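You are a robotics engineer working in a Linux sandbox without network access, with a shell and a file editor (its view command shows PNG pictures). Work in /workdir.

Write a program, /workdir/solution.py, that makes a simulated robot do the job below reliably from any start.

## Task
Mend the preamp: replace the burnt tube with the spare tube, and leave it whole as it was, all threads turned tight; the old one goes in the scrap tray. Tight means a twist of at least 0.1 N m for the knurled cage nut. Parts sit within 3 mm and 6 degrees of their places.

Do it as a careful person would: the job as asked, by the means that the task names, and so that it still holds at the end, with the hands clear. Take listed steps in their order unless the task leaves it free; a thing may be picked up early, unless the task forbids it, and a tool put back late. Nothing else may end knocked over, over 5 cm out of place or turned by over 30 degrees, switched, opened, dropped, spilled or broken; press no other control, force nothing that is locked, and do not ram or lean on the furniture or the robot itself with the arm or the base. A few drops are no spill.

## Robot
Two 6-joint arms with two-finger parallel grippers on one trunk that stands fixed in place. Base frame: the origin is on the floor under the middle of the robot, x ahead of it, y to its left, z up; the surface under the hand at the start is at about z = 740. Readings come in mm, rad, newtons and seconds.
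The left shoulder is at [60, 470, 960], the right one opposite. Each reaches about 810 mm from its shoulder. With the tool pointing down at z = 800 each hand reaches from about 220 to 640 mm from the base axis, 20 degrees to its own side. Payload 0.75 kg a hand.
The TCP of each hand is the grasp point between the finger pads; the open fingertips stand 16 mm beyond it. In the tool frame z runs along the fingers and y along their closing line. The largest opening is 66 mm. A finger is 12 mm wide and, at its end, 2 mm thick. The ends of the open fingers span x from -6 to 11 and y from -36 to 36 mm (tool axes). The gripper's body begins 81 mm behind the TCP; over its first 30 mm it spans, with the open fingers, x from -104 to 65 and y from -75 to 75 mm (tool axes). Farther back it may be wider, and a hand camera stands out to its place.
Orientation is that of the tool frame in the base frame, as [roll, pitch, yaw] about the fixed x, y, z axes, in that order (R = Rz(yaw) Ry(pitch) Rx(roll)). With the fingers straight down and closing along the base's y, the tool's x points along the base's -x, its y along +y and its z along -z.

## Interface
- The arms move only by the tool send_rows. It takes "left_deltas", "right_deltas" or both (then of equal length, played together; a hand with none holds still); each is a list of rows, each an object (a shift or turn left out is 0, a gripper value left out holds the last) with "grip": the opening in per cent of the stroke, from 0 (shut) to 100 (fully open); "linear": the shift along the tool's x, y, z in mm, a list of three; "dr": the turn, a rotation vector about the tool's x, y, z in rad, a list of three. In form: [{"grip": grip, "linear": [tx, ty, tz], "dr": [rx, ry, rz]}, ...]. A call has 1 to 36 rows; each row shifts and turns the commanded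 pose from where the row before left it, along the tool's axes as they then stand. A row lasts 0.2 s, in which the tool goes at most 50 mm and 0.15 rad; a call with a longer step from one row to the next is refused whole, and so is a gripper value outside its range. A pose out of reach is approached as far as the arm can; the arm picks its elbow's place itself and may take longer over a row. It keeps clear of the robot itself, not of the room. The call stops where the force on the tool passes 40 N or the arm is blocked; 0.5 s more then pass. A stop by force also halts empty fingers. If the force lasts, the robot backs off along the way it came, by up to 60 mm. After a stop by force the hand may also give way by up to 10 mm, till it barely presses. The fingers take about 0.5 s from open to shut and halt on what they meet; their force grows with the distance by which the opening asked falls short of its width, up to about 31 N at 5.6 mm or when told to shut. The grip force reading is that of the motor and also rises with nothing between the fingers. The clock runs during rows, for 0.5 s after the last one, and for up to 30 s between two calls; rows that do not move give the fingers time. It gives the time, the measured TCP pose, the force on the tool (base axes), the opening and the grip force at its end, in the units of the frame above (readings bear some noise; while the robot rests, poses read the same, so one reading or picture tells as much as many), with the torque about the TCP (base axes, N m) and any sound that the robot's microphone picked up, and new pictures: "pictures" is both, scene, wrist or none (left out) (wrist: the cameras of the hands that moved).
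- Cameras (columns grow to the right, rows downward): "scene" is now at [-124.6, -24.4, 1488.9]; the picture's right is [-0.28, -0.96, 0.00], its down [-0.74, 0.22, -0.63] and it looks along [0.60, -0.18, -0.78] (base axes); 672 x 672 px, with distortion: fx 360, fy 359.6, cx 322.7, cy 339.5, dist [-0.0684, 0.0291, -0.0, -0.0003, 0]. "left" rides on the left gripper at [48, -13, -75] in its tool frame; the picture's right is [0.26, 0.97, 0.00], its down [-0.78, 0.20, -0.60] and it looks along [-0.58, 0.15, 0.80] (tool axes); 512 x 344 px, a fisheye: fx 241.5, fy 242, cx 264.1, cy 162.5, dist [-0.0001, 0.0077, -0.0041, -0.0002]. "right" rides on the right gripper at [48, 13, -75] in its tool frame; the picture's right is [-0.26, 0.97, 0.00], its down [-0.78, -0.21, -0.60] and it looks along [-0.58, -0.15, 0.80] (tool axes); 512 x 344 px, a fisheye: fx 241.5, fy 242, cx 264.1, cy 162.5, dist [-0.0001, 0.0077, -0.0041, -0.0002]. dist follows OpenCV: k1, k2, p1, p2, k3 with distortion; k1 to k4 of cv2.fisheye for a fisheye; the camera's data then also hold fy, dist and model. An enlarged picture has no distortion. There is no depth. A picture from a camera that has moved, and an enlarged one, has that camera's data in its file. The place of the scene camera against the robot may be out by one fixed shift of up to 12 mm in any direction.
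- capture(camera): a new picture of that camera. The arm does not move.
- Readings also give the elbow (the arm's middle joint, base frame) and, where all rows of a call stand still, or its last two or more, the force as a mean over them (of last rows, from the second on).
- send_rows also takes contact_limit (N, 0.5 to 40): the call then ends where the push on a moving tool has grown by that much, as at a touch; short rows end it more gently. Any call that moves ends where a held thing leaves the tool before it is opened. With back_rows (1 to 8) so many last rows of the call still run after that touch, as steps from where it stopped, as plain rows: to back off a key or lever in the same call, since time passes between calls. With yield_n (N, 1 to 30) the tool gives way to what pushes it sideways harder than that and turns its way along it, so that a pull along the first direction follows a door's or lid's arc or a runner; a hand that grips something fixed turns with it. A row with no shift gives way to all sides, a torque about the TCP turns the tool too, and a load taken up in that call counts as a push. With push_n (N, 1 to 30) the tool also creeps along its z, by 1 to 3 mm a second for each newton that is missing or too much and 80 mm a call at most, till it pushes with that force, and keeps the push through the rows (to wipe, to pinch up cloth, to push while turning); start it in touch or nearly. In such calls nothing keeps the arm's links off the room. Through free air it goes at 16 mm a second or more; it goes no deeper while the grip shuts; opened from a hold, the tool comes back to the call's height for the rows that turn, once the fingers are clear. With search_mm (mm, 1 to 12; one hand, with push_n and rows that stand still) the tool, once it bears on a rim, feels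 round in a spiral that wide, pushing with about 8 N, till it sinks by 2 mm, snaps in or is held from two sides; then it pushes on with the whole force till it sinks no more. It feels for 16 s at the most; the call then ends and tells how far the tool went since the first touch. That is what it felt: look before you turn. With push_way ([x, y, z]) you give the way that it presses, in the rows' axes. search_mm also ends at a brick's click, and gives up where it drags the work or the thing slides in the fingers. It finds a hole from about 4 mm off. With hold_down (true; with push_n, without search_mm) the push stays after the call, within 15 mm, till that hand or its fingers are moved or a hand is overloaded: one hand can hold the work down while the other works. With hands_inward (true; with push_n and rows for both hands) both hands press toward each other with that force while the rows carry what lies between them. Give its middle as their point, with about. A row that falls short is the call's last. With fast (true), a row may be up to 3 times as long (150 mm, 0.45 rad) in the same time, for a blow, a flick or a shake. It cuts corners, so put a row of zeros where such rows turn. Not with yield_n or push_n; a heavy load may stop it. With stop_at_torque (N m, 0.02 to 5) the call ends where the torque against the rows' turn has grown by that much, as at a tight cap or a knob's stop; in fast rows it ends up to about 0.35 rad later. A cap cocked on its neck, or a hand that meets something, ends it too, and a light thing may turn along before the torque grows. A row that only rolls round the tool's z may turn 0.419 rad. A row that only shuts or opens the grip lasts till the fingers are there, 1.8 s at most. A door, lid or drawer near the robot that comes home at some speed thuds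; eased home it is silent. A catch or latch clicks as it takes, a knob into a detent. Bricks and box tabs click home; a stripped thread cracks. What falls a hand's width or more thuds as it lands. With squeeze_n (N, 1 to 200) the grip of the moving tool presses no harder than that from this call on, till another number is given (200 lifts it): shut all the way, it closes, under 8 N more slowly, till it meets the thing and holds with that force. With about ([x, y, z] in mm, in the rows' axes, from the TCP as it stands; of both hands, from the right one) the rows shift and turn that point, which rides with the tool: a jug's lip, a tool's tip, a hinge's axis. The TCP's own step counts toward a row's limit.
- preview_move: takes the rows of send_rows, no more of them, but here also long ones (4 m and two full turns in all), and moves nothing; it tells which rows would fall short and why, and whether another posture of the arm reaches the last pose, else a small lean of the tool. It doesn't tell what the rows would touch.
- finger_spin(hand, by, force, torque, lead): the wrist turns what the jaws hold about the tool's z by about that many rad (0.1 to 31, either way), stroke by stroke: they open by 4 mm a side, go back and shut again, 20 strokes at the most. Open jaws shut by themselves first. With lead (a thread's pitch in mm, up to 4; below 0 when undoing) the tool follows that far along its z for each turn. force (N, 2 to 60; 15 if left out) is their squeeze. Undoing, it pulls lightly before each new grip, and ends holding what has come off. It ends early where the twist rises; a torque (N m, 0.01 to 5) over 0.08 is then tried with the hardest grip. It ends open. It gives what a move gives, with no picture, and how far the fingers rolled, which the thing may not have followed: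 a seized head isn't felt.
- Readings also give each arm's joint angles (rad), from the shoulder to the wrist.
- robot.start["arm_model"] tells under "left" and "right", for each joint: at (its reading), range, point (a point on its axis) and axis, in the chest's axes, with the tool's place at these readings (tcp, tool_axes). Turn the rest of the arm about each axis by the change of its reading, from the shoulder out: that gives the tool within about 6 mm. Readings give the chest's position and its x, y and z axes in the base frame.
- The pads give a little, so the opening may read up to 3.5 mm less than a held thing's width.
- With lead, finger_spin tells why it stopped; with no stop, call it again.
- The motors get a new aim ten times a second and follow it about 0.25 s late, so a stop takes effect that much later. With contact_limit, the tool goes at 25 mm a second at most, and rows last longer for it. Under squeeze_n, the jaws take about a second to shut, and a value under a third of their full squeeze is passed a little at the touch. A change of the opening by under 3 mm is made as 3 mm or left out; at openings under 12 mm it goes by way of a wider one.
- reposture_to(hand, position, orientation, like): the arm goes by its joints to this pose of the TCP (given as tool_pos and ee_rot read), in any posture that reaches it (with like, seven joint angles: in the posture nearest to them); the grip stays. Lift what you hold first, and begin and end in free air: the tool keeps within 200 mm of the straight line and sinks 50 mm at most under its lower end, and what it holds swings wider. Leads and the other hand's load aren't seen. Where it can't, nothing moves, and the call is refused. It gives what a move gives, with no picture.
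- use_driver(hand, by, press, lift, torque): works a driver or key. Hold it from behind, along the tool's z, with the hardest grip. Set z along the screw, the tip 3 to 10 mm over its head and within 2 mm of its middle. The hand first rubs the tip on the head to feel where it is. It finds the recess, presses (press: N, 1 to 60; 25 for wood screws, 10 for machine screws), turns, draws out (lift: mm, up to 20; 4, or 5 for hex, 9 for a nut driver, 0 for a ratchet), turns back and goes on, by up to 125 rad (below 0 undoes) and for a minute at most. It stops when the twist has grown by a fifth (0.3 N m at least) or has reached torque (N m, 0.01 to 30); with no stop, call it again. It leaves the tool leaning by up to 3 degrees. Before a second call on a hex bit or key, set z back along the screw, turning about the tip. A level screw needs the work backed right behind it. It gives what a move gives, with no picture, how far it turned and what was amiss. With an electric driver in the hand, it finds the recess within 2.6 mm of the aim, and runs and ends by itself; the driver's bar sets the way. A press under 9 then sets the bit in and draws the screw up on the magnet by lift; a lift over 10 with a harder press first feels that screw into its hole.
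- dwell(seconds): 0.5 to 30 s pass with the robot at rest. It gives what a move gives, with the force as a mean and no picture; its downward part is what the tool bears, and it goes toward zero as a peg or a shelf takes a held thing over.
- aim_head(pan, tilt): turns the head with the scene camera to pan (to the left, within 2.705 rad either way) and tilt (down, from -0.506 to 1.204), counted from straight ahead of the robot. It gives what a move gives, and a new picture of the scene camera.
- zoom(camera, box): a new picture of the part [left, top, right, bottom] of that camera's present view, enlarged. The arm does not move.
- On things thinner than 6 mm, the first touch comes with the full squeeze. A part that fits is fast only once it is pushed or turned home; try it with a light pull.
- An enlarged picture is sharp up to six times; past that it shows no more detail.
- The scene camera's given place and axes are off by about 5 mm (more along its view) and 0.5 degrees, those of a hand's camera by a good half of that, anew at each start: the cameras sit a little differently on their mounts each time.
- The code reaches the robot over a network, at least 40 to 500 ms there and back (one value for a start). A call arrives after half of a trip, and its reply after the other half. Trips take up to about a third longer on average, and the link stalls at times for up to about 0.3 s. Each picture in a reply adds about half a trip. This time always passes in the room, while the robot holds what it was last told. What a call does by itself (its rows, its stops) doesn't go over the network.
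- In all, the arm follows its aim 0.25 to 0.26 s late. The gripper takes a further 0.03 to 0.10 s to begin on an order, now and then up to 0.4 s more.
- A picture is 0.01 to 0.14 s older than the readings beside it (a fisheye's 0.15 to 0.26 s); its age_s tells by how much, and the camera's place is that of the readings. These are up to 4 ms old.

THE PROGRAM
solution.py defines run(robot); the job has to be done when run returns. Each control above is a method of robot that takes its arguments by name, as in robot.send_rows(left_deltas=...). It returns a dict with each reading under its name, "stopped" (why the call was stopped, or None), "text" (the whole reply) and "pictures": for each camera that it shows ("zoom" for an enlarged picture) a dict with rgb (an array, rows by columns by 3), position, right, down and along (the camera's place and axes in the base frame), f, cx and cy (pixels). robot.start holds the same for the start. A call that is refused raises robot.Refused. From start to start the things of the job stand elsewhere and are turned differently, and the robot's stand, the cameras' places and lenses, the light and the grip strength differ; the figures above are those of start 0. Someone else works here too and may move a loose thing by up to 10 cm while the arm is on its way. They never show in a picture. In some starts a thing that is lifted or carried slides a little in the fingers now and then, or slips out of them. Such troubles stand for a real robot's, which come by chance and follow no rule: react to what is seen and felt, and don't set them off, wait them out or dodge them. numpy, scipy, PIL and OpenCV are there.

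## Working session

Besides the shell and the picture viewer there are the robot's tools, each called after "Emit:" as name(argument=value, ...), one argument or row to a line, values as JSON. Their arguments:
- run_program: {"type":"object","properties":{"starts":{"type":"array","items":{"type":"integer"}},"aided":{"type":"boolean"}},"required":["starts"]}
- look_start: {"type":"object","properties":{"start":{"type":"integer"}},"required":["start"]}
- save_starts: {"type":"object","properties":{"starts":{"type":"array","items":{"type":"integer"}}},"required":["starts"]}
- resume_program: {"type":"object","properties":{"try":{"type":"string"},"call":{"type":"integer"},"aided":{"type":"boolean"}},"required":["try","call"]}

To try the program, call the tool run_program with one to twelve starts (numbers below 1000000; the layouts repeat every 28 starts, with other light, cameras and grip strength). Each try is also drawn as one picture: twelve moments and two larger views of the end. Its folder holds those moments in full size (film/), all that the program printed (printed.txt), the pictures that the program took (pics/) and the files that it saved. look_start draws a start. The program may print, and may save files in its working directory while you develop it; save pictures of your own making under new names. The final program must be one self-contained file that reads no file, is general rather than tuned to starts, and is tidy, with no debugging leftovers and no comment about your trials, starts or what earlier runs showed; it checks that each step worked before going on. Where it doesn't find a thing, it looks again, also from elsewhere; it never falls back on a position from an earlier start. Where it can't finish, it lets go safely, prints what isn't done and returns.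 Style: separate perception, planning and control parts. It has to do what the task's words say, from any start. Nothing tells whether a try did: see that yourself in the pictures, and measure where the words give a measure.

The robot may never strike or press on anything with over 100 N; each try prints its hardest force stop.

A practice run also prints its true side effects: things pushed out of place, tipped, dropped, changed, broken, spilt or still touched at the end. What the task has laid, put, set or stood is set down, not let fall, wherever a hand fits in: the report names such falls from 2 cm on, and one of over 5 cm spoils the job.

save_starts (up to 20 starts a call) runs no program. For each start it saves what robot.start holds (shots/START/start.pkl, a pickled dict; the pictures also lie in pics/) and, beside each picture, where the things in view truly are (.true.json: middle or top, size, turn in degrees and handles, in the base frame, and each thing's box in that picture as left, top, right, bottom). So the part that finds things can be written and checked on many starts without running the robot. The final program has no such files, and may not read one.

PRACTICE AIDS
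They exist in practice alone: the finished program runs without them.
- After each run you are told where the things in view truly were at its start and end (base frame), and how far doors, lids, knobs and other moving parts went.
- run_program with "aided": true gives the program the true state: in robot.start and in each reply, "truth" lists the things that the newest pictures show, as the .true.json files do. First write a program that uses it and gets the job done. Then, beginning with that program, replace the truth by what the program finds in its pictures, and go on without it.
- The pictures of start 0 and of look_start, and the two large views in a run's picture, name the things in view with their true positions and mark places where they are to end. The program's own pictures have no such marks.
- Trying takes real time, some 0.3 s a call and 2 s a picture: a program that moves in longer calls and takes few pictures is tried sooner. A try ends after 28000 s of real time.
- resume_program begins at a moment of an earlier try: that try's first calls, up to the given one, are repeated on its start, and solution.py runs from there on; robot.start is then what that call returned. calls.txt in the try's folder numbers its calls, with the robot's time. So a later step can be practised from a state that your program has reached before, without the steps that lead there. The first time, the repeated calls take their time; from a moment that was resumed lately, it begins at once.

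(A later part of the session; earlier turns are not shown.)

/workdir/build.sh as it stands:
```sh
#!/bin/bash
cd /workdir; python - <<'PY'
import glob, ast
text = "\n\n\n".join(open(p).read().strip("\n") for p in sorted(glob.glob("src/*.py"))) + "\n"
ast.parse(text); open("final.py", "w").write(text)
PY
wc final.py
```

```bash
cd /workdir && cat inject2.py && cat devrun.py && diff <(cat solution_ok2.py) <(./build.sh >/dev/null; cat final.py) | head -300
```

```text
from devrun import *
def injecting(robot):
    """Drops the bar and the burnt tube over the preamp; makes some first looks fail."""
    rng=np.random.default_rng(int(abs(robot.start['left_tool_pos'][0])*1000+abs(robot.start['right_tool_pos'][1])*77)); done=set()
    take=Worker.take
    def take2(w,thing,plan):
        key=(thing.name,thing.bearer is None); z0=thing.middle[2]; new=key not in done; done.add(key)
        chance={'burnt tube':1.0,'clamp bar':0.5}.get(thing.name,0)*(not key[1])
        if not (new and rng.random()<chance): return take(w,thing,plan)
        h=rng.uniform(14,40) if isinstance(thing,Tube) else rng.uniform(30,48)
        rise=thing.rise; thing.rise=h
        try: take(w,thing,plan)
        finally: thing.rise=rise
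        hand=plan.hand; hand.held=None; thing.lose(fallen=True); hand.grip(thing.width+rng.uniform(4,7),rest=3); hand.grip(0)
        print('INJECTED',thing.name,round(h)); raise Setback(f'the {thing.name} has been dropped on purpose')
    Worker.take=take2
    sight=Worker.sight
    def sight2(w,hand,thing,clear=False):
        b=w.bench
        if clear and b.preamp in (thing,thing.bearer) and not thing.askew and rng.random()<(0.6 if isinstance(hand.held,Tube) else 0.2):
            print('INJECTED glance',hand.held and hand.held.name); ok=w.glance(hand); print('GLANCE',ok)
            if ok: return
        return sight(w,hand,thing,clear)
    Worker.sight=sight2
import dev
from dev import *
import time, traceback
class Logged:
    def __init__(s,r):
        s._r=r; s.start=r.start; s.Refused=r.Refused; s.n=0; s.truth={}; s.t=r.start.get('time',0); s.note(r.start)
    def note(s,r):
        seen={}
        for t in r.get('truth',[]):
            if 'centre' in t: seen.setdefault(t['name'],[]).append(t)
        s.truth.update(seen); s.fresh=set(seen) if 'truth' in r else getattr(s,'fresh',set())
    def __getattr__(s,name):
        def f(**kw):
            t0=time.time(); r=getattr(s._r,name)(**kw); s.n+=1
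            open('timing.txt','a').write(f"{s.n} {name} {time.time()-t0:.2f} {r.get('time',0)} {t0:.2f}\n")
            s.note(r)
            if 'time' in r: s.t=r['time']
            extra=[l for l in r['text'].split('\n') if not l.startswith(('left_','right_','chest','head','time','left joints','right joints')) and 'times;' not in l and 'stops so far' not in l and l!='taken' and l!=r['stopped']]
            if extra or r['stopped']: print(f'   #{s.n} {name}:',r['stopped'],extra)
            return r
        return f
ROBOT=[None]; WIDE=[]
def fmt(tw): return f"{tw[:3].round(1)} {np.degrees(tw[3:]).round(1)}"
NAMES={'cage':'tube cage','preamp':'tube preamp','right nut':'knurled cage nut','left nut':'knurled cage nut','tube':'burnt tube','leaflet':'preamp leaflet'}
OFF=[np.zeros(3)]
def versus(thing):
    """estimate minus truth (less the world offset)"""
    r=ROBOT[0]; name=NAMES.get(thing.name,thing.name); ts=r.truth.get(name)
    if not ts or thing.place is None or name not in r.fresh: return ''
    m=thing.middle-OFF[0]; t=min(ts,key=lambda t:norm(m-t['centre']))
    tilt=np.degrees(np.arccos(np.clip(thing.frame[2,2],-1,1)))
    yaw=np.degrees(yaw_of(thing.spot if isinstance(thing,Tube) and tilt>60 else thing.frame))
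    return f"[{thing.name}: est-true {(m-t['centre']).round(1)} tilt {tilt:.1f}/{t['tilt']} yaw {yaw:.1f}/{t['yaw']} true {t['centre']}]"
def strip(v):
    v=copy.copy(v); v.tones=None; return v
def instrument():
    fe=dev.fit_edges
    def fit(view,bodies,others,pivot,spread,*a,**k):
        f=fe(view,bodies,others,pivot,spread,*a,**k); n=ROBOT[0].n; who=sys._getframe(1).f_code.co_name
        if who=='fit_loose' and sys._getframe(3).f_code.co_name!='locate_askew': return f
        if who=='fitted' and sys._getframe(1).f_locals['slide']==7:
            WIDE.append(f)
            if len(WIDE)==18: b=max(WIDE,key=lambda f:f.merit); print(f'      wide n={b.count} s={b.support:.2f} {fmt(b.twist)}'); WIDE.clear()
            return f
        print(f'   fit#{n} {who} n={f.count} s={f.support:.2f} {fmt(f.twist)}')
        try:
            im=overlay(view,[(s,f.motion@fr) for s,fr in bodies],others,scale=1.5 if view.fisheye else 1)
            cv2.imwrite(f'fit{n:03}.jpg',label(im,f'{n} {who} {f.support:.2f}')[:,:,::-1])
            v=copy.copy(view); v.tones=None; pickle.dump((v,bodies,others,pivot,spread),open(f'fit{n:03}.pkl','wb'))
        except Exception as e: print('overlay',e)
        return f
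    dev.fit_edges=fit
    def wrapm(cls,name,show):
        if not hasattr(cls,name): return
        g=getattr(cls,name)
        def h(*a,**k):
            r=g(*a,**k); t=show(r,*a,**k)
            if t is not None: print(f'  #{ROBOT[0].n} t{ROBOT[0].t:.0f} {name} {t}')
            return r
        setattr(cls,name,h)
    def pre(r,b):
        t=ROBOT[0].truth.get('burnt tube')
        if r and t and not OFF[0].any(): OFF[0]=np.r_[b.preamp.frame[:2,3]-t[0]['centre'][:2],0]
        return f"{r} {b.preamp.frame[:3,3] if r else ''} yaw {np.degrees(yaw_of(b.preamp.frame)) if r else 0:.2f} offset {OFF[0]} fix {fmt(twist_between(b.wide.frame,b.scene_fix@b.wide.frame))}"
    wrapm(Bench,'find_preamp',pre)
    wrapm(Bench,'find_leaflet',lambda r,b: versus(b.leaflet))
    wrapm(Bench,'search',lambda r,b,t,*a,**k: f'{t.name} {r} {versus(t)}')
    wrapm(Bench,'find_fallen',lambda r,b,t,*a: f'{t.name} {r} askew {t.askew} edge {t.on_edge} {carry(inv(b.preamp.frame),t.middle).round() if t.known else ""} {versus(t)}')
    wrapm(Bench,'find_in_tray',lambda r,b,h,t: f'{r} {carry(inv(b.tray.frame),t.middle).round() if t.known else ""} {versus(t)}')
    def sm(r,sh,marks,area,yaws,level=TABLE,**k):
        if level!=TABLE:
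            pickle.dump((strip(sh.view),r),open(f'tray{ROBOT[0].n:03}.pkl','wb')); return f'{r[0][0]:.2f}'
    wrapm(Shades,'matches',sm)
    wrapm(Bench,'locate_askew',lambda r,b,h,t: f'{r} {versus(t)}')
    wrapm(dev,'fit_loose',lambda r,p,f,S,sp: None if sys._getframe(2).f_code.co_name!='locate_askew' else f'{r[1][0].support:.2f}/{r[1][0].count} {fmt(r[1][0].twist)}')
    pf=dev.pose_of_fallen
    def pof(part,g,S,*a):
        f=pf(part,g,S,*a); n=ROBOT[0].n
        try:
            print(f'  #{n} pose_of_fallen',None if f is None else [f'{x.support:.2f}/{x.count}' for x in dev.fit_loose(part,f,S,np.r_[3,3,3,.1,.1,.1])[1]])
            pickle.dump((copy.copy(part).__class__,g,[(strip(x.view),x.others) for x in S],f),open(f'fallen{n:03}.pkl','wb'))
        except Exception as e: print('pof',e)
        return f
    dev.pose_of_fallen=pof
    wrapm(Bench,'locate',lambda r,b,h,t,*a,**k: f'{r} {versus(t)}')
    wrapm(Bench,'measure_hold',lambda r,b,h,*a,**k: f'{r} open {h.opening} {versus(h.held)}')
    wrapm(Bench,'measure_seat',lambda r,b,h,p: f'{None if r is None else fmt(r)} {versus(p)}')
    wrapm(Arm,'settle',lambda r,*a,**k: fmt(r))
    wrapm(Arm,'press',lambda r,h,f,*a,**k: f'{f} -> {r:.1f} open {h.opening} F {h.force}')
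    wrapm(Arm,'feel_in',lambda r,h: f'open {h.opening} pos {h.position}')
    wrapm(Arm,'roll',lambda r,h,a,*b,**k: f'{a:.2f} -> {h.wrist:.2f} open {h.opening} T {h.torque@h.frame[:3,2]:.2f} pos {h.position}')
    wrapm(Arm,'glide',lambda r,h,*g,**k: f'{r} miss {fmt(h.miss(h.within_reach(g[-1])))} F {h.force}')
    wrapm(Worker,'go',lambda r,w,h,g,*a,**k: f'{h.side} {g[:3,3].round()} miss {fmt(h.miss(h.within_reach(g)))} q {h.joints}')
    def sp(c,th):
        if c is None: return 'NONE'
        def d(f):
            t=f@c.grasp; q=c.hand.model.postures(t[None])[0]
            return f"{t[:3,3].round()} lean {np.degrees(np.arccos(min(1,-t[2,2]))):.0f} az {np.degrees(np.arctan2(-t[1,2],-t[0,2])):.0f} cam{'up' if t[2,0]>0 else 'dn'} e{q[2]:.1f} r{q[3]:.1f}"
        return f"{th.name} {c.hand.side[0]} {c.cost:.1f}: {d(th.frame@c.turn)} -> {d(c.goal)}"
    wrapm(dev,'plan_carry',lambda r,h,th,*a,**k: sp(r,th))
    wrapm(Arm,'wind',lambda r,h,a: f'{h.wrist:.2f} T {r:.3f} open {h.opening} sq {h.squeeze} pos {h.position}')
    wrapm(Worker,'press_home',lambda r,w,h,p: f'{r} {fmt(twist_between(w.bench.preamp.frame@p,h.held.frame))}')
    wrapm(Worker,'swing_in',lambda r,w,h,p: f'{r} {h.position}')
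    wrapm(Worker,'clasp',lambda r,w,h,t: f'open {h.opening} sq {h.squeeze} {versus(t)}')
    wrapm(dev,'mottle',lambda r,*a: f'{r:.2f}')
    def stepwrap(name):
        g=getattr(Job,name)
        def h(w,*a):
            print('=====',name,*[x.name for x in a]); checkpoint(w,f'{ROBOT[0].n:03}') if name!='find_fallen' else None
            return g(w,*a)
        setattr(Job,name,h)
    for name in ('orient','find_fallen','remove','scrap','fit','fasten','recover','leave'): stepwrap(name)
def checkpoint(w,tag):
    link=w.link; r=link.robot; rep=link.reply; link.robot=None; link.reply=None
    pickle.dump((r.n,w,OFF[0]),open(f'ck_{tag}.pkl','wb')); link.robot=r; link.reply=rep
    print('CHECKPOINT',tag,'call',r.n,'t',r.t)
def begin(robot,path=None):
    robot=ROBOT[0]=Logged(robot); instrument()
    if isinstance(path,(list,tuple)):
        now=np.array([np.array(robot.start[s+'_joint angles'],float)[JOINTS] for s in ('left','right')])
        path=min(path,key=lambda p:norm(np.array([h.joints for h in pickle.load(open('/workdir/runs/'+p,'rb'))[1].hands])-now)); print('RESUMED',path)
    if path is None: return robot,getattr(dev,'Job',Worker)(robot)
    robot.n,w,OFF[0]=pickle.load(open('/workdir/runs/'+path,'rb')); w.link.robot=robot; w.link.reply=robot.start; w.link.moving=True
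    w.__class__=getattr(dev,'Job',Worker)
    return robot,w
def go(robot,ck=None,body=None):
    out=sys.stdout; sys.stdout=open('log.txt','w',buffering=1)
    try:
        robot,w=begin(robot,ck)
        if body: body(robot,w)
        else: w.work(); w.leave()
    except BaseException:
        traceback.print_exc(file=sys.stdout); print('CRASH',traceback.format_exc()[-600:],file=out)
    sys.stdout.close(); sys.stdout=out
    print(*[l[24:90] for l in open('log.txt').read().split('\n') if l.startswith('Setback')][:6],sep='\n')
    print('LEFT',len(w.steps_left()))
def tshow(*names):
    for n in names:
        for t in ROBOT[0].truth.get(n,[]): print('   truth',n,t['centre'],t['yaw'],t['tilt'],t['foot_top_z'],'' if n in ROBOT[0].fresh else 'OLD')
717c717
<     weight, berth, width, opening, squeeze = 0.4, 110.0, 25.0, 36.0, 26
---
>     weight, berth, width, squeeze = 0.4, 110.0, 25.0, 26
719a720,723
>     @property
>     def opening(self):
>         return 34.0 if self.askew and self.frame[2, 2] < 0.5 else 36.0
> 
1002a1007,1025
> def deck_guesses(tube, sightings, preamp, things, count=3):
>     """Poses of a tube that lies on the preamp's deck, where all pictures show something other than its colour."""
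>     area = (-60.0, 140.0), (-130.0, 130.0)
>     grid = carry(preamp.frame, level_grid(area, DECK + 14, VOXEL))
>     scores = np.prod([sighting.in_front("not teal", grid) for sighting in sightings], axis=0) ** (1 / len(sightings))
>     for thing in things:
>         for solid in thing.bulk:
>             scores[solid.distance(carry(inv(thing.frame), grid)) < 3] = 0
>     spots = np.array([flat(point, yaw) for point in lattice((-27, 105), (-98, 98), DECK, VOXEL) for yaw in angles(32)])
>     body = patch((-24, 28), (-9, 9), 0, 6) @ spots[:, :2, :3].transpose(0, 2, 1) + spots[:, None, :2, 3]
>     merits = map_coordinates(scores, np.moveaxis((body - np.array(area)[:, 0]) / VOXEL, -1, 0), order=1).mean(1)
>     frames = []
>     for _ in range(count):
>         spot = spots[merits.argmax()]
>         frames += [preamp.frame @ spot @ flat(0 * Z, turn) @ tube.rest for turn in (0, np.pi)]
>         merits[np.linalg.norm(spots[:, :2, 3] - spot[:2, 3], axis=1) < 20] = 0
>     return frames
> 
> 
1018c1041
<     """The pose at rest that the pictures bear out best, or None where fewer than two of them do."""
---
>     """The pose at rest that the pictures bear out best; None where fewer than two do, or the others deny it."""
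1030c1053,1055
<     return frame if sum(fit.holds(support, 20) for fit in fits) >= 2 else None
---
>     denied = (sum((fit.support - support + 0.05) * fit.count for fit in fits) < 0
>               or isinstance(part, Tube) and any(fit.count > 40 and fit.support < 0.38 for fit in fits))
>     return None if denied or sum(fit.holds(support, 20) for fit in fits) < 2 else frame
1162,1163c1187,1188
<         """Tells whether a lost part was last known over its seat."""
<         return norm((part.last - self.preamp.frame @ part.seat)[:2, 3]) < 60
---
>         """Tells whether a lost part was last known over its seat, or a tube anywhere over the deck round it."""
>         return norm((part.last - self.preamp.frame @ part.seat)[:2, 3]) < (150 if isinstance(part, Tube) else 60)
1178a1204
>         things = self.obstacles(part)
1180c1206,1208
<         frame = pose_of_fallen(part, guesses, sightings, self.obstacles(part), support)
---
>         if isinstance(part, Tube):
>             guesses += deck_guesses(part, sightings, self.preamp, things)
>         frame = pose_of_fallen(part, guesses, sightings, things, support)
1537,1538c1565,1569
< def crowding(arm, low, high, opening, obstacles):
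<     """How near the open hand comes to things between each pair of postures; infinite where it would touch."""
---
> def crowding(arm, low, high, opening, obstacles, graze=0.0):
>     """How near the open hand comes to things between each pair of postures; infinite where it would touch.
> 
>     The fingers, which are taken to be a little larger than they are, may overlap things by graze mm.
>     """
1542c1573,1574
<     return np.where(np.minimum(tips, body) < 0, np.inf, 2 * ramp(tips, 5, 0) + 2 * ramp(body, 20, 0))
---
>     return np.where(np.minimum(tips + graze, body) < 0, np.inf,
>                     2 * ramp(tips, 5, 0) + 12 * ramp(tips, 0, -3) + 2 * ramp(body, 20, 0))
1576c1608
<     def best(self, arm, grasp, opening, obstacles, limit=np.inf):
---
>     def best(self, arm, grasp, opening, obstacles, limit=np.inf, graze=0.0):
1588c1620
<             totals = costs[batch] + crowding(arm, low[batch], high[batch], opening, obstacles)
---
>             totals = costs[batch] + crowding(arm, low[batch], high[batch], opening, obstacles, graze)
1602,1603c1634,1638
<         return [(pad_grasp(height, 0, pitch * DEG, short), (abs(pitch) / 70) ** 2 + short / 2)
<                 for pitch in range(-100, 101, 10) for height, short in ((53, 0), (46, 0), (46, 3))]
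---
>         spots, steepest = [(53, 0), (46, 0), (46, 3)], 100
>         if thing.askew and not fitting:
>             spots, steepest = spots + list(itertools.product((20, 34, 46, 58), (3, 5))), 120
>         return [(pad_grasp(height, 0, pitch * DEG, short), (abs(pitch) / 70) ** 2 + short / 2 + (height < 40))
>                 for pitch in range(-steepest, steepest + 1, 10) for height, short in spots]
1610c1645,1647
<     alongs = (0,) if fitting or isinstance(thing, Cage) else (0, -45, 45, -85, 85)
---
>     anywhere = isinstance(thing, Bar) and not fitting
>     alongs = (0, -23, 23, -45, 45, -68, 68, -85, 85, -93, 93) if anywhere else (0,)
>     pitches = (-20, -10, 0, 10, 20, 30, 40, *((55, 70) if anywhere else ()))
1613c1650
<             for along in alongs for yaw in (-90, 90) for pitch in (-20, -10, 0, 10, 20, 30, 40)]
---
>             for along in alongs for yaw in (-90, 90) for pitch in pitches]
1628c1665,1666
<     return Options(np.array(frames)[slopes < 0.45], 6 * slopes[slopes < 0.45], rise, fitting)
---
>     usable = slopes < (0.75 if isinstance(thing, Tube) and thing.askew else 0.45)
>     return Options(np.array(frames)[usable], 6 * slopes[usable], rise, fitting)
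1721c1759
<             taking, start = starts.best(hand, grasp, thing.opening, obstacles, limit)
---
>             taking, start = starts.best(hand, grasp, thing.opening, obstacles, limit, 3.0 * thing.askew)
2298,2299c2336,2349
<     def sight(self, hand, thing):
<         """Looks at a thing from where the hand is, before it comes nearer."""
---
>     def glance(self, hand):
>         """Takes the hand's bearings from high over the preamp and brings it back; tells whether that worked."""
>         bench = self.bench
>         back, station = inv(bench.preamp.frame) @ hand.frame, lookout([hand], bench.preamp.middle, bench.obstacles())
>         if station is None:
>             return False
>         self.travel(*station)
>         if not bench.bearings(hand):
>             return False
>         self.travel(hand, bench.preamp.frame @ back)
>         return True
> 
>     def sight(self, hand, thing, clear=False):
>         """Looks at a thing before the hand comes nearer; a hand that is still clear may also look from elsewhere."""
2302c2352
<             if not bench.bearings(hand):
---
>             if not (bench.bearings(hand) or clear and self.glance(hand)):
2308c2358
<     def look(self, hand):
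---
>     def look(self, hand, clear=False):
2311c2361
<         self.sight(hand, self.bench.preamp)
---
>         self.sight(hand, self.bench.preamp, clear)
2319c2369
<         self.sight(hand, thing)
---
>         self.sight(hand, thing, clear=True)
2459c2509
<         self.look(hand)
---
>         self.look(hand, clear=True)
2589c2639
<         self.look(hand)
---
>         self.look(hand, clear=True)
2642a2693
>         run_down = nut.place[2, 3] < NUT_FOOT + 2
2645c2696
<         nut.seated = amiss is None or amiss[2] < 2.2
---
>         nut.seated = amiss is None or amiss[2] < (4.5 if run_down else 2.8)
```

Emit:
run_program(
  starts=[336,348,349,350,356,343],
  aided=true,
)

```text
start 336: the program ran to its end; ended at 1613 s after 879 calls; force stops 0; side effects: none; picture: runs/056_start336/film.png
truly, at the start (base frame, mm): clamp bar middle [357.0, -40.0, 868.0], turned -90.0 degrees; tube cage middle [357.0, -40.0, 841.0], turned -90.0 degrees; left tube middle [357.0, 7.0, 830.0], turned -90.0 degrees; spare tube middle [206.0, 57.0, 754.0], turned 8.0 degrees; right tube middle [357.0, -87.0, 830.0], turned -90.0 degrees; knurled cage nut middle [357.0, 48.0, 881.0], turned -90.0 degrees; knurled cage nut middle [357.0, -128.0, 881.0], turned -90.0 degrees; burnt tube middle [357.0, -40.0, 830.0], turned -90.0 degrees; scrap tray top [463.0, -255.0, 744.0], turned -96.0 degrees; scrap tray middle [463.0, -255.0, 753.0], turned -96.0 degrees; tube preamp middle [395.0, -40.0, 811.0], turned -90.0 degrees; tube stand middle [429.0, 227.0, 749.0], turned -117.0 degrees
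truly, at the end (base frame, mm): clamp bar middle [356.0, -39.0, 868.0], turned -91.0 degrees; tube cage middle [357.0, -40.0, 841.0], turned -91.0 degrees; left tube middle [357.0, 8.0, 830.0], turned -90.0 degrees; spare tube middle [357.0, -39.0, 830.0], turned -157.0 degrees; right tube middle [356.0, -86.0, 830.0], turned -90.0 degrees; knurled cage nut middle [357.0, 49.0, 881.0], turned -37.0 degrees; knurled cage nut middle [356.0, -127.0, 881.0], turned -41.0 degrees; burnt tube middle [460.0, -254.0, 758.0], turned 0.0 degrees; scrap tray top [463.0, -255.0, 744.0], turned -96.0 degrees; purple t-shirt middle [392.0, 634.0, 766.0], its own corners (two of the hem, then the upper outer ends) [[410.0, 626.0, 741.0], [376.0, 685.0, 741.0], [354.0, 721.0, 745.0], [458.0, 561.0, 741.0]], the middle of its top edge [392.0, 749.0, 741.0], 24% lying open
take the clamp bar off: the clamp bar has slipped out of the finge
lay the burnt tube in the scrap tray: the burnt tube has been drop
fit the clamp bar: the clamp bar has slipped out of the fingers.
LEFT 0

start 348: the program ran to its end; ended at 1464 s after 851 calls; force stops 0; side effects: none; picture: runs/056_start348/film.png
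truly, at the start (base frame, mm): clamp bar middle [457.0, 160.0, 868.0], turned -90.0 degrees; tube cage middle [457.0, 160.0, 841.0], turned -90.0 degrees; left tube middle [457.0, 207.0, 830.0], turned -90.0 degrees; spare tube middle [316.0, 297.0, 754.0], turned -110.0 degrees; right tube middle [457.0, 113.0, 830.0], turned -90.0 degrees; knurled cage nut middle [457.0, 248.0, 881.0], turned -90.0 degrees; knurled cage nut middle [457.0, 72.0, 881.0], turned -90.0 degrees; burnt tube middle [457.0, 160.0, 830.0], turned -90.0 degrees; scrap tray top [460.0, -67.0, 744.0], turned -92.0 degrees; tube stand middle [424.0, 347.0, 749.0], turned -111.0 degrees; scrap tray middle [460.0, -67.0, 753.0], turned -92.0 degrees; tube preamp middle [495.0, 160.0, 811.0], turned -90.0 degrees; preamp leaflet middle [709.0, 185.0, 873.0], turned -97.0 degrees
truly, at the end (base frame, mm): clamp bar middle [454.0, 163.0, 868.0], turned -91.0 degrees; tube cage middle [453.0, 161.0, 841.0], turned -91.0 degrees; left tube middle [455.0, 209.0, 830.0], turned -92.0 degrees; spare tube middle [453.0, 162.0, 830.0], turned 154.0 degrees; right tube middle [452.0, 115.0, 830.0], turned -92.0 degrees; knurled cage nut middle [456.0, 250.0, 881.0], turned 0.0 degrees; knurled cage nut middle [451.0, 74.0, 881.0], turned -27.0 degrees; burnt tube middle [454.0, -57.0, 758.0], turned 31.0 degrees; scrap tray top [460.0, -67.0, 744.0], turned -92.0 degrees; tube stand middle [424.0, 347.0, 749.0], turned -111.0 degrees
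take the clamp bar off: the clamp bar has been dropped on purpose.
lay the burnt tube in the scrap tray: the burnt tube has been drop
lay the burnt tube in the scrap tray: the burnt tube has slipped o
LEFT 0

start 349: the program ran to its end; ended at 996 s after 588 calls; force stops 0; side effects: none; picture: runs/056_start349/film.png
truly, at the start (base frame, mm): clamp bar middle [457.0, 110.0, 868.0], turned -90.0 degrees; tube cage middle [457.0, 110.0, 841.0], turned -90.0 degrees; left tube middle [457.0, 157.0, 830.0], turned -90.0 degrees; spare tube middle [420.0, 335.0, 754.0], turned 129.0 degrees; right tube middle [457.0, 63.0, 830.0], turned -90.0 degrees; knurled cage nut middle [457.0, 198.0, 881.0], turned -90.0 degrees; knurled cage nut middle [457.0, 22.0, 881.0], turned -90.0 degrees; burnt tube middle [457.0, 110.0, 830.0], turned -90.0 degrees; scrap tray top [417.0, -140.0, 744.0], turned -62.0 degrees; tube stand middle [302.0, 199.0, 749.0], turned -91.0 degrees; tube preamp middle [495.0, 110.0, 811.0], turned -90.0 degrees; scrap tray middle [417.0, -140.0, 753.0], turned -62.0 degrees
truly, at the end (base frame, mm): clamp bar middle [630.0, -128.0, 744.0], turned 147.0 degrees; tube cage middle [471.0, 605.0, 790.0], turned -180.0 degrees; left tube middle [461.0, 151.0, 830.0], turned -88.0 degrees; spare tube middle [462.0, 104.0, 830.0], turned 156.0 degrees; right tube middle [463.0, 57.0, 830.0], turned -88.0 degrees; knurled cage nut middle [533.0, 459.0, 746.0], turned -114.0 degrees; knurled cage nut middle [325.0, 74.0, 746.0], turned -167.0 degrees; burnt tube middle [416.0, -150.0, 758.0], turned 19.0 degrees; scrap tray top [417.0, -140.0, 744.0], turned -62.0 degrees
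take the clamp bar off: the clamp bar has been dropped on purpose.
take the clamp bar off: the clamp bar is not where it was.
lay the burnt tube in the scrap tray: the burnt tube has been drop
fit the clamp bar: no hand can carry the clamp bar.
fit the clamp bar: no hand can carry the clamp bar.
fit the clamp bar: no hand can carry the clamp bar.
LEFT 4

start 350: the program ran to its end; ended at 1229 s after 841 calls; force stops 0; side effects: none; picture: runs/056_start350/film.png
truly, at the start (base frame, mm): clamp bar middle [457.0, 110.0, 868.0], turned -90.0 degrees; tube cage middle [457.0, 110.0, 841.0], turned -90.0 degrees; left tube middle [457.0, 157.0, 830.0], turned -90.0 degrees; spare tube middle [420.0, 289.0, 754.0], turned 111.0 degrees; right tube middle [457.0, 63.0, 830.0], turned -90.0 degrees; knurled cage nut middle [457.0, 198.0, 881.0], turned -90.0 degrees; knurled cage nut middle [457.0, 22.0, 881.0], turned -90.0 degrees; burnt tube middle [457.0, 110.0, 830.0], turned -90.0 degrees; scrap tray top [416.0, -148.0, 744.0], turned -93.0 degrees; tube stand middle [311.0, 237.0, 749.0], turned -96.0 degrees; tube preamp middle [495.0, 110.0, 811.0], turned -90.0 degrees; scrap tray middle [416.0, -148.0, 753.0], turned -93.0 degrees
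truly, at the end (base frame, mm): clamp bar middle [455.0, 111.0, 868.0], turned -91.0 degrees; tube cage middle [455.0, 112.0, 841.0], turned -91.0 degrees; left tube middle [456.0, 158.0, 830.0], turned -91.0 degrees; spare tube middle [456.0, 111.0, 830.0], turned 155.0 degrees; right tube middle [455.0, 64.0, 830.0], turned -91.0 degrees; knurled cage nut middle [457.0, 199.0, 881.0], turned 145.0 degrees; knurled cage nut middle [454.0, 23.0, 881.0], turned 2.0 degrees; burnt tube middle [421.0, -153.0, 758.0], turned -164.0 degrees; scrap tray top [416.0, -148.0, 744.0], turned -93.0 degrees
lay the burnt tube in the scrap tray: the burnt tube has been drop
LEFT 0

start 356: the program ran to its end; ended at 1198 s after 723 calls; force stops 0; side effects: none; picture: runs/056_start356/film.png
truly, at the start (base frame, mm): clamp bar middle [407.0, 60.0, 868.0], turned -90.0 degrees; tube cage middle [407.0, 60.0, 841.0], turned -90.0 degrees; left tube middle [407.0, 107.0, 830.0], turned -90.0 degrees; spare tube middle [464.0, 242.0, 754.0], turned -26.0 degrees; right tube middle [407.0, 13.0, 830.0], turned -90.0 degrees; knurled cage nut middle [407.0, 148.0, 881.0], turned -90.0 degrees; knurled cage nut middle [407.0, -28.0, 881.0], turned -90.0 degrees; burnt tube middle [407.0, 60.0, 830.0], turned -90.0 degrees; scrap tray top [372.0, -146.0, 744.0], turned -98.0 degrees; tube preamp middle [445.0, 60.0, 811.0], turned -90.0 degrees; tube stand middle [291.0, 193.0, 749.0], turned -66.0 degrees; scrap tray middle [372.0, -146.0, 753.0], turned -98.0 degrees; preamp leaflet middle [699.0, -12.0, 873.0], turned -105.0 degrees
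truly, at the end (base frame, mm): clamp bar middle [407.0, 59.0, 868.0], turned -90.0 degrees; tube cage middle [406.0, 59.0, 841.0], turned -90.0 degrees; left tube middle [406.0, 107.0, 830.0], turned -90.0 degrees; spare tube middle [406.0, 60.0, 830.0], turned 171.0 degrees; right tube middle [406.0, 13.0, 830.0], turned -90.0 degrees; knurled cage nut middle [406.0, 148.0, 881.0], turned -12.0 degrees; knurled cage nut middle [407.0, -28.0, 881.0], turned -97.0 degrees; burnt tube middle [376.0, -132.0, 758.0], turned -166.0 degrees; scrap tray top [372.0, -146.0, 744.0], turned -98.0 degrees; purple t-shirt middle [442.0, 734.0, 766.0], its own corners (two of the hem, then the upper outer ends) [[460.0, 726.0, 741.0], [426.0, 785.0, 741.0], [404.0, 821.0, 745.0], [508.0, 661.0, 741.0]], the middle of its top edge [442.0, 849.0, 741.0], 24% lying open
lay the burnt tube in the scrap tray: the burnt tube has been drop
LEFT 0

start 343: the program ran to its end; ended at 1166 s after 764 calls; force stops 0; side effects: none; picture: runs/056_start343/film.png
truly, at the start (base frame, mm): clamp bar middle [407.0, 10.0, 868.0], turned -90.0 degrees; tube cage middle [407.0, 10.0, 841.0], turned -90.0 degrees; left tube middle [407.0, 57.0, 830.0], turned -90.0 degrees; spare tube middle [325.0, 94.0, 754.0], turned 169.0 degrees; right tube middle [407.0, -37.0, 830.0], turned -90.0 degrees; knurled cage nut middle [407.0, 98.0, 881.0], turned -90.0 degrees; knurled cage nut middle [407.0, -78.0, 881.0], turned -90.0 degrees; burnt tube middle [407.0, 10.0, 830.0], turned -90.0 degrees; scrap tray top [412.0, -220.0, 744.0], turned -93.0 degrees; tube preamp middle [445.0, 10.0, 811.0], turned -90.0 degrees; scrap tray middle [412.0, -220.0, 753.0],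 turned -93.0 degrees; tube stand middle [348.0, 245.0, 749.0], turned -67.0 degrees; preamp leaflet middle [693.0, 41.0, 873.0], turned -100.0 degrees
truly, at the end (base frame, mm): clamp bar middle [405.0, 10.0, 868.0], turned -91.0 degrees; tube cage middle [406.0, 10.0, 841.0], turned -91.0 degrees; left tube middle [406.0, 57.0, 830.0], turned -91.0 degrees; spare tube middle [406.0, 10.0, 830.0], turned 154.0 degrees; right tube middle [405.0, -37.0, 830.0], turned -91.0 degrees; knurled cage nut middle [407.0, 98.0, 881.0], turned -33.0 degrees; knurled cage nut middle [405.0, -78.0, 881.0], turned -175.0 degrees; burnt tube middle [409.0, -220.0, 758.0], turned 4.0 degrees; scrap tray top [412.0, -220.0, 744.0], turned -93.0 degrees; purple t-shirt middle [442.0, 684.0, 766.0], its own corners (two of the hem, then the upper outer ends) [[460.0, 676.0, 741.0], [426.0, 735.0, 741.0], [404.0, 771.0, 745.0], [508.0, 611.0, 741.0]], the middle of its top edge [442.0, 799.0, 741.0], 24% lying open
take the clamp bar off: the clamp bar has been dropped on purpose.
take the clamp bar off: the clamp bar has slipped out of the finge
lay the burnt tube in the scrap tray: the burnt tube has been drop
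LEFT 0
```

```bash
cd /workdir && cat c.sh && grep -n "=====\|Setback\|INJECTED\|plan_carry\|find_fallen" runs/056_start349/log.txt | cut -c1-220 | head -80
```

```text
#!/bin/bash
# c.sh RUN [drop-regex] [width]
grep -vE "CHECKPOINT|${2:-zzzz}" runs/$1*/log.txt | sed 's/; the commanded pose is now the measured one//; s/ (the readings are from after the stop)//; s/  */ /g' | cut -c1-${3:-170}
1:===== orient
31:===== remove right nut
108:===== remove left nut
111:INJECTED glance None
188:===== remove cage
190:  #244 t442 plan_carry cage l 2.4: [454. 118. 891.] lean 20 az 90 camup e1.3 r0.3 -> [475. 611. 840.] lean 20 az -0 camup e1.3 r-0.1
207:===== remove clamp bar
209:  #266 t482 plan_carry clamp bar l 2.3: [454. 118. 879.] lean 20 az 90 camup e1.4 r0.3 -> [617. 458. 756.] lean 20 az -120 camup e1.2 r-0.4
220:INJECTED clamp bar 45
221:Setback while trying to take the clamp bar off: the clamp bar has been dropped on purpose.
222:===== recover
227:===== find_fallen clamp bar
233:  #297 t531 find_fallen clamp bar True askew True edge True [49.  9. 64.] [clamp bar: est-true [ 2.4 10.7  2.5] tilt 106.2/90 yaw 176.6/-90.0 true [504.0, 109.0, 802.0]]
234:===== remove clamp bar
236:  #299 t531 plan_carry clamp bar l 19.6: [501. 222. 818.] lean 34 az 114 camup e1.8 r0.8 -> [310. 304. 765.] lean 47 az -137 camup e2.2 r-1.1
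244:Setback while trying to take the clamp bar off: the clamp bar is not where it was.
245:===== recover
250:===== find_fallen clamp bar
256:  #318 t570 find_fallen clamp bar False askew False edge False  
260:  #322 t579 find_fallen clamp bar False askew False edge False  
264:  #326 t592 find_fallen clamp bar True askew True edge True [51. -1. 63.] [clamp bar: est-true [ 2.9 -0.7  1.4] tilt 111.4/90 yaw 179.3/-90.0 true [504.0, 109.0, 802.0]]
265:===== remove clamp bar
267:  #328 t592 plan_carry clamp bar r 23.4: [498.  12. 817.] lean 44 az -114 camup e1.3 r0.9 -> [ 299. -203.  764.] lean 53 az -53 camup e2.0 r1.1
291:===== find_fallen clamp bar
296:  #365 t678 find_fallen clamp bar True askew False edge False [ 176. -238.    4.] [clamp bar: est-true [ 1.5 -0.6  0.5] tilt 0.0/0 yaw -122.7/147.0 true [630.0, -128.0, 744.0]]
298:===== scrap
306:  #371 t688 plan_carry burnt tube l 3.0: [446. 113. 848.] lean 50 az 180 camup e1.7 r-1.3 -> [ 404. -121.  768.] lean 38 az 119 camdn e0.9 r-0.0
320:INJECTED burnt tube 40
321:Setback while trying to lay the burnt tube in the scrap tray: the burnt tube has been dropped on purpose.
322:===== recover
327:===== find_fallen burnt tube
333:  #402 t745 find_fallen burnt tube True askew True edge False [ 42. -35.  64.] [burnt tube: est-true [ 1.6 -0.6 -1.6] tilt 95.8/97 yaw -24.0/-152.0 true [498.0, 76.0, 806.0]]
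337:===== scrap
341:  #407 t745 plan_carry burnt tube l 13.5: [515.  73. 814.] lean 18 az 119 camdn e1.0 r0.1 -> [ 413. -139.  791.] lean 52 az 104 camdn e0.9 r0.8
385:===== fit spare tube
387:  #443 t816 plan_carry spare tube l 1.5: [432. 352. 761.] lean 43 az 45 camdn e1.5 r0.5 -> [447. 114. 848.] lean 50 az 180 camup e1.7 r-1.3
406:INJECTED glance spare tube
427:===== fit clamp bar
434:  #488 t886 plan_carry NONE
435:  #488 t886 plan_carry NONE
436:Setback while trying to fit the clamp bar: no hand can carry the clamp bar.
437:===== recover
442:===== fit clamp bar
449:  #498 t901 plan_carry NONE
450:  #498 t901 plan_carry NONE
451:Setback while trying to fit the clamp bar: no hand can carry the clamp bar.
452:===== recover
456:===== fit clamp bar
463:  #507 t910 plan_carry NONE
464:  #507 t910 plan_carry NONE
465:Setback while trying to fit the clamp bar: no hand can carry the clamp bar.
466:===== recover
470:===== fit clamp bar
477:  #516 t919 plan_carry NONE
478:  #516 t919 plan_carry NONE
479:Setback while trying to fit the clamp bar: no hand can carry the clamp bar.
480:===== recover
484:===== fit clamp bar
491:  #525 t928 plan_carry NONE
492:  #525 t928 plan_carry NONE
493:Setback while trying to fit the clamp bar: no hand can carry the clamp bar.
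494:===== recover
498:===== fit clamp bar
505:  #534 t937 plan_carry NONE
506:  #534 t937 plan_carry NONE
507:Setback while trying to fit the clamp bar: no hand can carry the clamp bar.
508:===== recover
512:===== fit clamp bar
519:  #543 t946 plan_carry NONE
520:  #543 t946 plan_carry NONE
521:Setback while trying to fit the clamp bar: no hand can carry the clamp bar.
522:===== recover
526:===== fit clamp bar
533:  #552 t955 plan_carry NONE
534:  #552 t955 plan_carry NONE
535:Setback while trying to fit the clamp bar: no hand can carry the clamp bar.
536:===== recover
540:===== fit clamp bar
547:  #561 t964 plan_carry NONE
548:  #561 t964 plan_carry NONE
```

```bash
cd /workdir && cat src/cc_plan.py
```

```text
# ======================================================================
# Planning: clearance, grasps, places and routes
# ======================================================================

PAD = np.array([2.5, 0, 8.0])


def balls(points, radius):
    return np.c_[points, np.full(len(points), radius)]


HAND_BALLS = np.vstack([
    balls(lattice((-20, 12), (-68, 68), (-84, -96), 14), 13),
    balls(lattice((28, 56), (-17, 17), (-80, -85), 14), 13),
    balls(lattice((-94, -74), (-17, 17), -102, 14), 14),
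    balls(lattice((-110, -40), (-17, 17), (-118, -132), 18), 15),
    balls(lattice(0, 0, (-135, -200), 22), 48)])


def finger_balls(opening):
    """Points on both fingers, for the clearance test."""
    sections = [(15, -1.1, 8.4, 2.4), (7, -4, 10, 6), (-2, -7, 11.7, 10), (-12, -11, 13.6, 14.7), (-24, -15, 16, 20),
                (-38, -21, 29, 28), (-50, -28, 29, 29), (-68, -28, 22, 29)]
    points = [lattice((low, high), side * (opening / 2 + np.array([0, outer])), z, 12)
              for side in (-1, 1) for z, low, high, outer in sections]
    return balls(np.vstack(points), 1.5)


def clearances(arm, postures, spheres, obstacles):
    """The least gap between the obstacles and the arm with these spheres on its tool, for each posture."""
    elbows, wrists, frames = arm.model.skeletons(postures)
    parts = np.linspace(0.1, 1, 7)[None, :, None]
    points = np.concatenate([spheres[:, :3] @ frames[:, :3, :3].transpose(0, 2, 1) + frames[:, None, :3, 3],
                             wrists[:, None] + parts * (elbows - wrists)[:, None]], 1)
    radii = np.r_[spheres[:, 3], np.full(parts.size, 42.0)]
    gaps = points[..., 2] - radii - TABLE + 4
    for thing in obstacles:
        local = carry(inv(thing.frame), points)
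        near = thing.extent.distance(local) - radii < 60
        if near.any():
            closest = np.min([solid.distance(local[near]) for solid in thing.bulk], axis=0)
            gaps[near] = np.minimum(gaps[near], closest - np.broadcast_to(radii, near.shape)[near])
    return gaps.min(1)


def crowding(arm, low, high, opening, obstacles, graze=0.0):
    """How near the open hand comes to things between each pair of postures; infinite where it would touch.

    The fingers, which are taken to be a little larger than they are, may overlap things by graze mm.
    """
    postures = np.vstack([low, (low + high) / 2])
    tips, body = (clearances(arm, postures, spheres, obstacles).reshape(2, -1).min(0)
                  for spheres in (finger_balls(opening), HAND_BALLS))
    return np.where(np.minimum(tips + graze, body) < 0, np.inf,
                    2 * ramp(tips, 5, 0) + 12 * ramp(tips, 0, -3) + 2 * ramp(body, 20, 0))


def strain(arm, postures):
    """How awkward each posture is; infinite where the arm cannot work in it."""
    limits = arm.kinematics.limits
    room = np.minimum(postures - limits[:, 0], limits[:, 1] - postures)
    cost = 1.5 * ramp(postures[:, 2], 1.15, ELBOW_EASY) ** 2 + ramp(room, 0.5, 0.1).sum(1)
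    cost += 0.25 * postures[:, 3] ** 2 + 0.02 * postures[:, 5] ** 2 + 2 * ramp(postures[:, 4], 0.7, 0.3) ** 2
    cost += 2 * ramp(postures[:, 2], 2.1, 2.7)
    usable = ((postures[:, 2] > ELBOW_EASY) & (room.min(1) > 0.12)
              & (postures[:, 4] > 0.3) & (np.abs(postures[:, 3]) < 2.2))
    return np.where(usable, cost, np.inf)


class Options:
    """Poses that a thing could be taken from or put in, each with a cost.

    rise is the straight way over them; fitting asks for a grasp with which a part can be fitted to the preamp.
    """

    def __init__(self, frames, costs=0.0, rise=45.0, fitting=False):
        self.frames = np.array(frames).reshape(-1, 4, 4)
        self.costs, self.rise, self.fitting = np.broadcast_to(costs, len(self.frames)), rise, fitting

    def __add__(self, other):
        return Options(np.vstack([self.frames, other.frames]), np.r_[self.costs, other.costs])

    def strains(self, arm, grasp):
        """The arm's postures at the poses and over them with this grasp, and how awkward each pair is."""
        low, high = (arm.model.postures(shifted(self.frames @ grasp, Z * height)) for height in (1.5, self.rise))
        return low, high, np.where(np.abs(low - high).max(1) > 1.5, np.inf,
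                                   np.maximum(strain(arm, low), strain(arm, high)))

    def best(self, arm, grasp, opening, obstacles, limit=np.inf, graze=0.0):
        """The least cost at which the arm serves one of the poses with this grasp, and that pose."""
        if not len(self.frames):
            return np.inf, None
        low, high, costs = self.strains(arm, grasp)
        costs = costs + self.costs
        order, best = np.argsort(costs), (limit, None)
        for first in range(0, min(len(order), 400), 16):
            batch = order[first:first + 16]
            batch = batch[costs[batch] < best[0]]
            if not len(batch):
                break
            totals = costs[batch] + crowding(arm, low[batch], high[batch], opening, obstacles, graze)
            if totals.min() < best[0]:
                best = totals.min(), self.frames[batch[totals.argmin()]]
        return (np.inf, None) if best[1] is None else best


def pad_grasp(height, yaw, pitch, short=0.0):
    """A tool pose in a thing's frame with the pads on its upright axis."""
    return upright(Z * height, yaw, pitch) @ pose(-PAD - Z * short)


def grasps_of(thing, fitting):
    """Tool poses in the thing's frame, each with a cost; those that are not for fitting serve to get at it anywhere."""
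    if isinstance(thing, Tube):
        spots, steepest = [(53, 0), (46, 0), (46, 3)], 100
        if thing.askew and not fitting:
            spots, steepest = spots + list(itertools.product((20, 34, 46, 58), (3, 5))), 120
        return [(pad_grasp(height, 0, pitch * DEG, short), (abs(pitch) / 70) ** 2 + short / 2 + (height < 40))
                for pitch in range(-steepest, steepest + 1, 10) for height, short in spots]
    if isinstance(thing, Nut):
        leaning = [(pad_grasp(7, 0, side * pitch * DEG, short), 2 + pitch / 60 + short)
                   for pitch in (15, 30, 45, 60, 72) for side in (-1, 1) for short in (2.5, 4)]
        return [(upright(Z * 16, 0) @ pose(-0.5 * X), 0.0), *([] if fitting else leaning)]
    top = CAGE_TOP + 9.5 if isinstance(thing, Cage) else 10.0 if thing.on_edge else 9.0
    face = pose(thing.centre, rot(Y * np.pi / 2)) if thing.on_edge else np.eye(4)
    anywhere = isinstance(thing, Bar) and not fitting
    alongs = (0, -23, 23, -45, 45, -68, 68, -85, 85, -93, 93) if anywhere else (0,)
    pitches = (-20, -10, 0, 10, 20, 30, 40, *((55, 70) if anywhere else ()))
    return [(pose(Y * along) @ face @ pad_grasp(top, yaw * DEG, pitch * DEG),
             ((pitch - 18) / 25) ** 2 + abs(along) / 12)
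            for along in alongs for yaw in (-90, 90) for pitch in pitches]


def spun(frame, turns):
    return [frame @ flat(0 * Z, turn) for turn in turns]


def likenesses(thing, frame, rise=45.0, fitting=False):
    """The poses in which the thing is just as it is at frame; a round one is best taken with the fingers level."""
    if isinstance(thing, (Bar, Cage)):
        return Options([frame], 0.0, rise, fitting)
    frames = spun(frame, np.arctan2(frame[2, 1], frame[2, 0]) + angles(32))
    if isinstance(thing, Nut) and frame[2, 2] < 0.5 and not thing.wrong_way_up:
        frames += [each @ thing.turned(Y * np.pi) for each in frames]
    slopes = np.abs(np.array(frames)[:, 2, 1])
    usable = slopes < (0.75 if isinstance(thing, Tube) and thing.askew else 0.45)
    return Options(np.array(frames)[usable], 6 * slopes[usable], rise, fitting)


def tray_places(tray):
    """The tube in the tray, lying or with its tip still raised."""
    frames, costs = [], []
    for tilt in np.array([2, 12, 22, 32]) * DEG:
        lowest = max(9 * np.cos(tilt), 14.5 * np.cos(tilt) - 11.5 * np.sin(tilt))
        lying = pose((-38.5, 0, TRAY_FLOOR + lowest), rot(Y * (np.pi / 2 - tilt)))
        for turn in np.array([0, -15, 15, -30, 30]) * DEG:
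            for yaw in (turn, turn + np.pi):
                frames += spun(tray.frame @ flat(0 * Z, yaw) @ lying, (0, np.pi))
                costs += [8 * tilt ** 2 + 2 * turn ** 2] * 2
    return Options(frames, costs)


def parking_places(thing, free, others, near):
    """Spots on the bare table, the better the more room they leave round the other things."""
    spots = lattice((230, 620), (-400, 760), TABLE, 30)
    spots = spots[free.distance(spots) > 30]
    outline = carry(thing.rest, thing.surface)
    height = outline[:, 2].max()
    outline = outline[ConvexHull(outline[:, :2]).vertices] * [1, 1, 0]
    outline = np.vstack([outline + part * (np.roll(outline, 1, 0) - outline) for part in (0, 0.25, 0.5, 0.75)])
    frames, costs = [], []
    for yaw in angles(12):
        points = spots[:, None] + carry(flat(8 * Z, yaw), outline)
        room = free.distance(points).min(1)
        cost = 6 * ramp(room, 55, 15) ** 2 + np.linalg.norm(spots[:, :2] - near[:2], axis=1) / 400
        for other in others:
            gap = other.extent.distance(carry(inv(other.frame), points)).min(1)
            cost += 4 * ramp(gap, other.berth + 1.4 * height, 20) ** 2
            room = np.minimum(room, gap - 10)
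        for spot, spot_cost in zip(spots[room > 15], cost[room > 15]):
            variants = spun(flat(spot, yaw) @ thing.rest, (0, np.pi) if isinstance(thing, Tube) else (0,))
            frames += variants
            costs += [spot_cost] * len(variants)
    return Options(frames, costs)


def tilted(thing, places, tilts):
    """A spread of the places with the thing let go at each of the tilts, from which it drops onto its nearest face."""
    chosen = np.argsort(places.costs)[:2400]
    chosen, options = chosen[::len(chosen) // 1200 + 1], Options([])
    for tilt in tilts:
        frames = places.frames[chosen] @ thing.turned(Y * tilt)
        frames[:, 2, 3] = TABLE - (frames[:, 2, :3] @ thing.surface.T).min(1)
        options += Options(frames, places.costs[chosen] + 3 + 6 * np.sin(tilt) ** 2 * (abs(tilt) < 1))
    return options


def mount_poses(hand, free, obstacles):
    """Tool poses at which the hand's camera sees its fingertips against bare table, the best first."""
    poses = np.array([upright(point, yaw, 25 * DEG) for point in lattice((260, 520), (-360, 560), TABLE + 130, 40)
                      for yaw in angles(8)])
    postures = hand.model.postures(poses)
    eyes = np.array([carry(frame, hand.mount[:3, 3]) for frame in poses])
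    sights = poses[:, :3, 3] + 10 * poses[:, :3, 2] - eyes
    room = free.distance(eyes + sights * (TABLE - eyes[:, 2:]) / sights[:, 2:])
    costs = strain(hand, postures) + 6 * ramp(room, 130, 30) + np.abs(postures - hand.joints).sum(1) / 6
    order = np.argsort(costs)[:60]
    gaps = clearances(hand, postures[order], np.vstack([HAND_BALLS, finger_balls(66)]), obstacles)
    return poses[order[(gaps > 55) & np.isfinite(costs[order])]]


def lookout(hands, point, obstacles):
    """The hand and the tool pose from which its camera best sees round a point, or None."""
    best = (np.inf, None)
    turns = np.array([upright(0 * Z, yaw, pitch * DEG) for yaw in angles(8) for pitch in (-25, 0, 25)])
    for hand in hands:
        poses = shifted(turns, point) @ pose(-hand.mount[:3, 3] - 320 * unit((-0.25, 0, 1)))
        postures = hand.model.postures(poses)
        slant = 1 + poses[:, 2, :3] @ unit((-0.25, 0, 1))
        costs = strain(hand, postures) + 12 * slant + np.abs(postures - hand.joints).sum(1) / 12
        costs[clearances(hand, postures, np.vstack([HAND_BALLS, finger_balls(66)]), obstacles) < 35] = np.inf
        if costs.min() < best[0]:
            best = costs.min(), (hand, poses[costs.argmin()])
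    return best[1]


class Carry:
    """One pick and place: the thing is taken as if turned by turn, with the tool at grasp in that frame."""

    def __init__(self, cost, hand, turn, grasp, goal):
        self.cost, self.hand, self.turn, self.grasp, self.goal = cost, hand, turn, grasp, goal


def plan_carry(hands, thing, goals, obstacles):
    """The cheapest way to take the thing and put it at one of the goals, or None."""
    best, starts = None, likenesses(thing, thing.frame, thing.rise if thing.bearer else 45.0)
    for hand in hands:
        for grasp, cost in grasps_of(thing, goals.fitting):
            limit = (best.cost if best else np.inf) - cost
            taking, start = starts.best(hand, grasp, thing.opening, obstacles, limit, 3.0 * thing.askew)
            if start is not None:
                putting, goal = goals.best(hand, grasp, thing.opening, obstacles, limit - taking)
                if goal is not None:
                    best = Carry(cost + taking + putting, hand, inv(thing.frame) @ start, grasp, goal)
    return best


def relay_places(hands, thing, places, goals, obstacles):
    """The places, each dearer by what it costs to carry the thing on from there to one of the goals."""
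    onward = np.full(len(places.frames), np.inf)
    for hand, (grasp, cost) in itertools.product(hands, grasps_of(thing, goals.fitting)):
        cost += goals.best(hand, grasp, thing.opening, obstacles)[0]
        if np.isfinite(cost):
            low, high, costs = places.strains(hand, grasp)
            costs += cost + 6 * ramp(-(places.frames @ grasp)[:, 2, 2], 0.75, 0.55)
            chosen = np.argsort(places.costs + 2 * costs)[:60]
            chosen = chosen[costs[chosen] < onward[chosen]]
            if len(chosen):
                costs[chosen] += crowding(hand, low[chosen], high[chosen], thing.opening, obstacles)
                onward[chosen] = np.minimum(onward[chosen], costs[chosen])
    if isinstance(thing, Tube):
        onward = np.repeat(onward.reshape(-1, 2).min(1), 2)
    usable = np.isfinite(onward)
    return Options(places.frames[usable], (places.costs + 2 * onward)[usable])


def turning_places(hands, nut, places, obstacles):
    """Places for a nut on its side, from which it can be taken by its other face and laid flat."""
    level = places.frames[:, 2, 2] > 0.99
    places = Options(places.frames[level], places.costs[level])
    sides = tilted(nut, places, (-np.pi / 2, np.pi / 2))
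    sides = relay_places(hands, nut, sides, places + tilted(nut, places, nut.topples), obstacles)
    return tilted(nut, sides, (np.pi - 0.2, np.pi, np.pi + 0.2))


def plan_route(arm, goal, obstacles, pace):
    """Postures that take the tool straight up, across in joint space, and straight down to goal."""
    spheres = np.vstack([HAND_BALLS, finger_balls(arm.opening)])
    if arm.held:
        spheres = np.vstack([spheres, balls(carry(arm.held.place, arm.held.surface), 0)])
    end = arm.solve(goal)
    if end is None:
        raise Setback(f"the {arm.side} hand cannot reach {goal[:3, 3].round()}")
    legs = []
    for posture in (arm.joints, end):
        frame, ladder = arm.model.tool(posture), {0: [posture]}
        for height in (45, 100, 170, 250):
            try:
                ladder[height] = [posture, *arm.line([shifted(frame, Z * height)], min(pace, 22), posture)]
            except Setback:
                break
        legs.append(ladder)
    best = (-np.inf, None)
    for up, down in sorted(itertools.product(*legs), key=sum):
        across = arm.arc(legs[0][up][-1], legs[1][down][-1], pace)
        gap = clearances(arm, np.array([legs[0][up][-1], *across]), spheres, obstacles).min()
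        if gap > best[0] + 2:
            best = gap, legs[0][up][1:] + across + legs[1][down][-2::-1]
        if gap > 22:
            break
    if best[0] < 2:
        raise Setback(f"the {arm.side} hand has no free way to {goal[:3, 3].round()}")
    return best[1]
```

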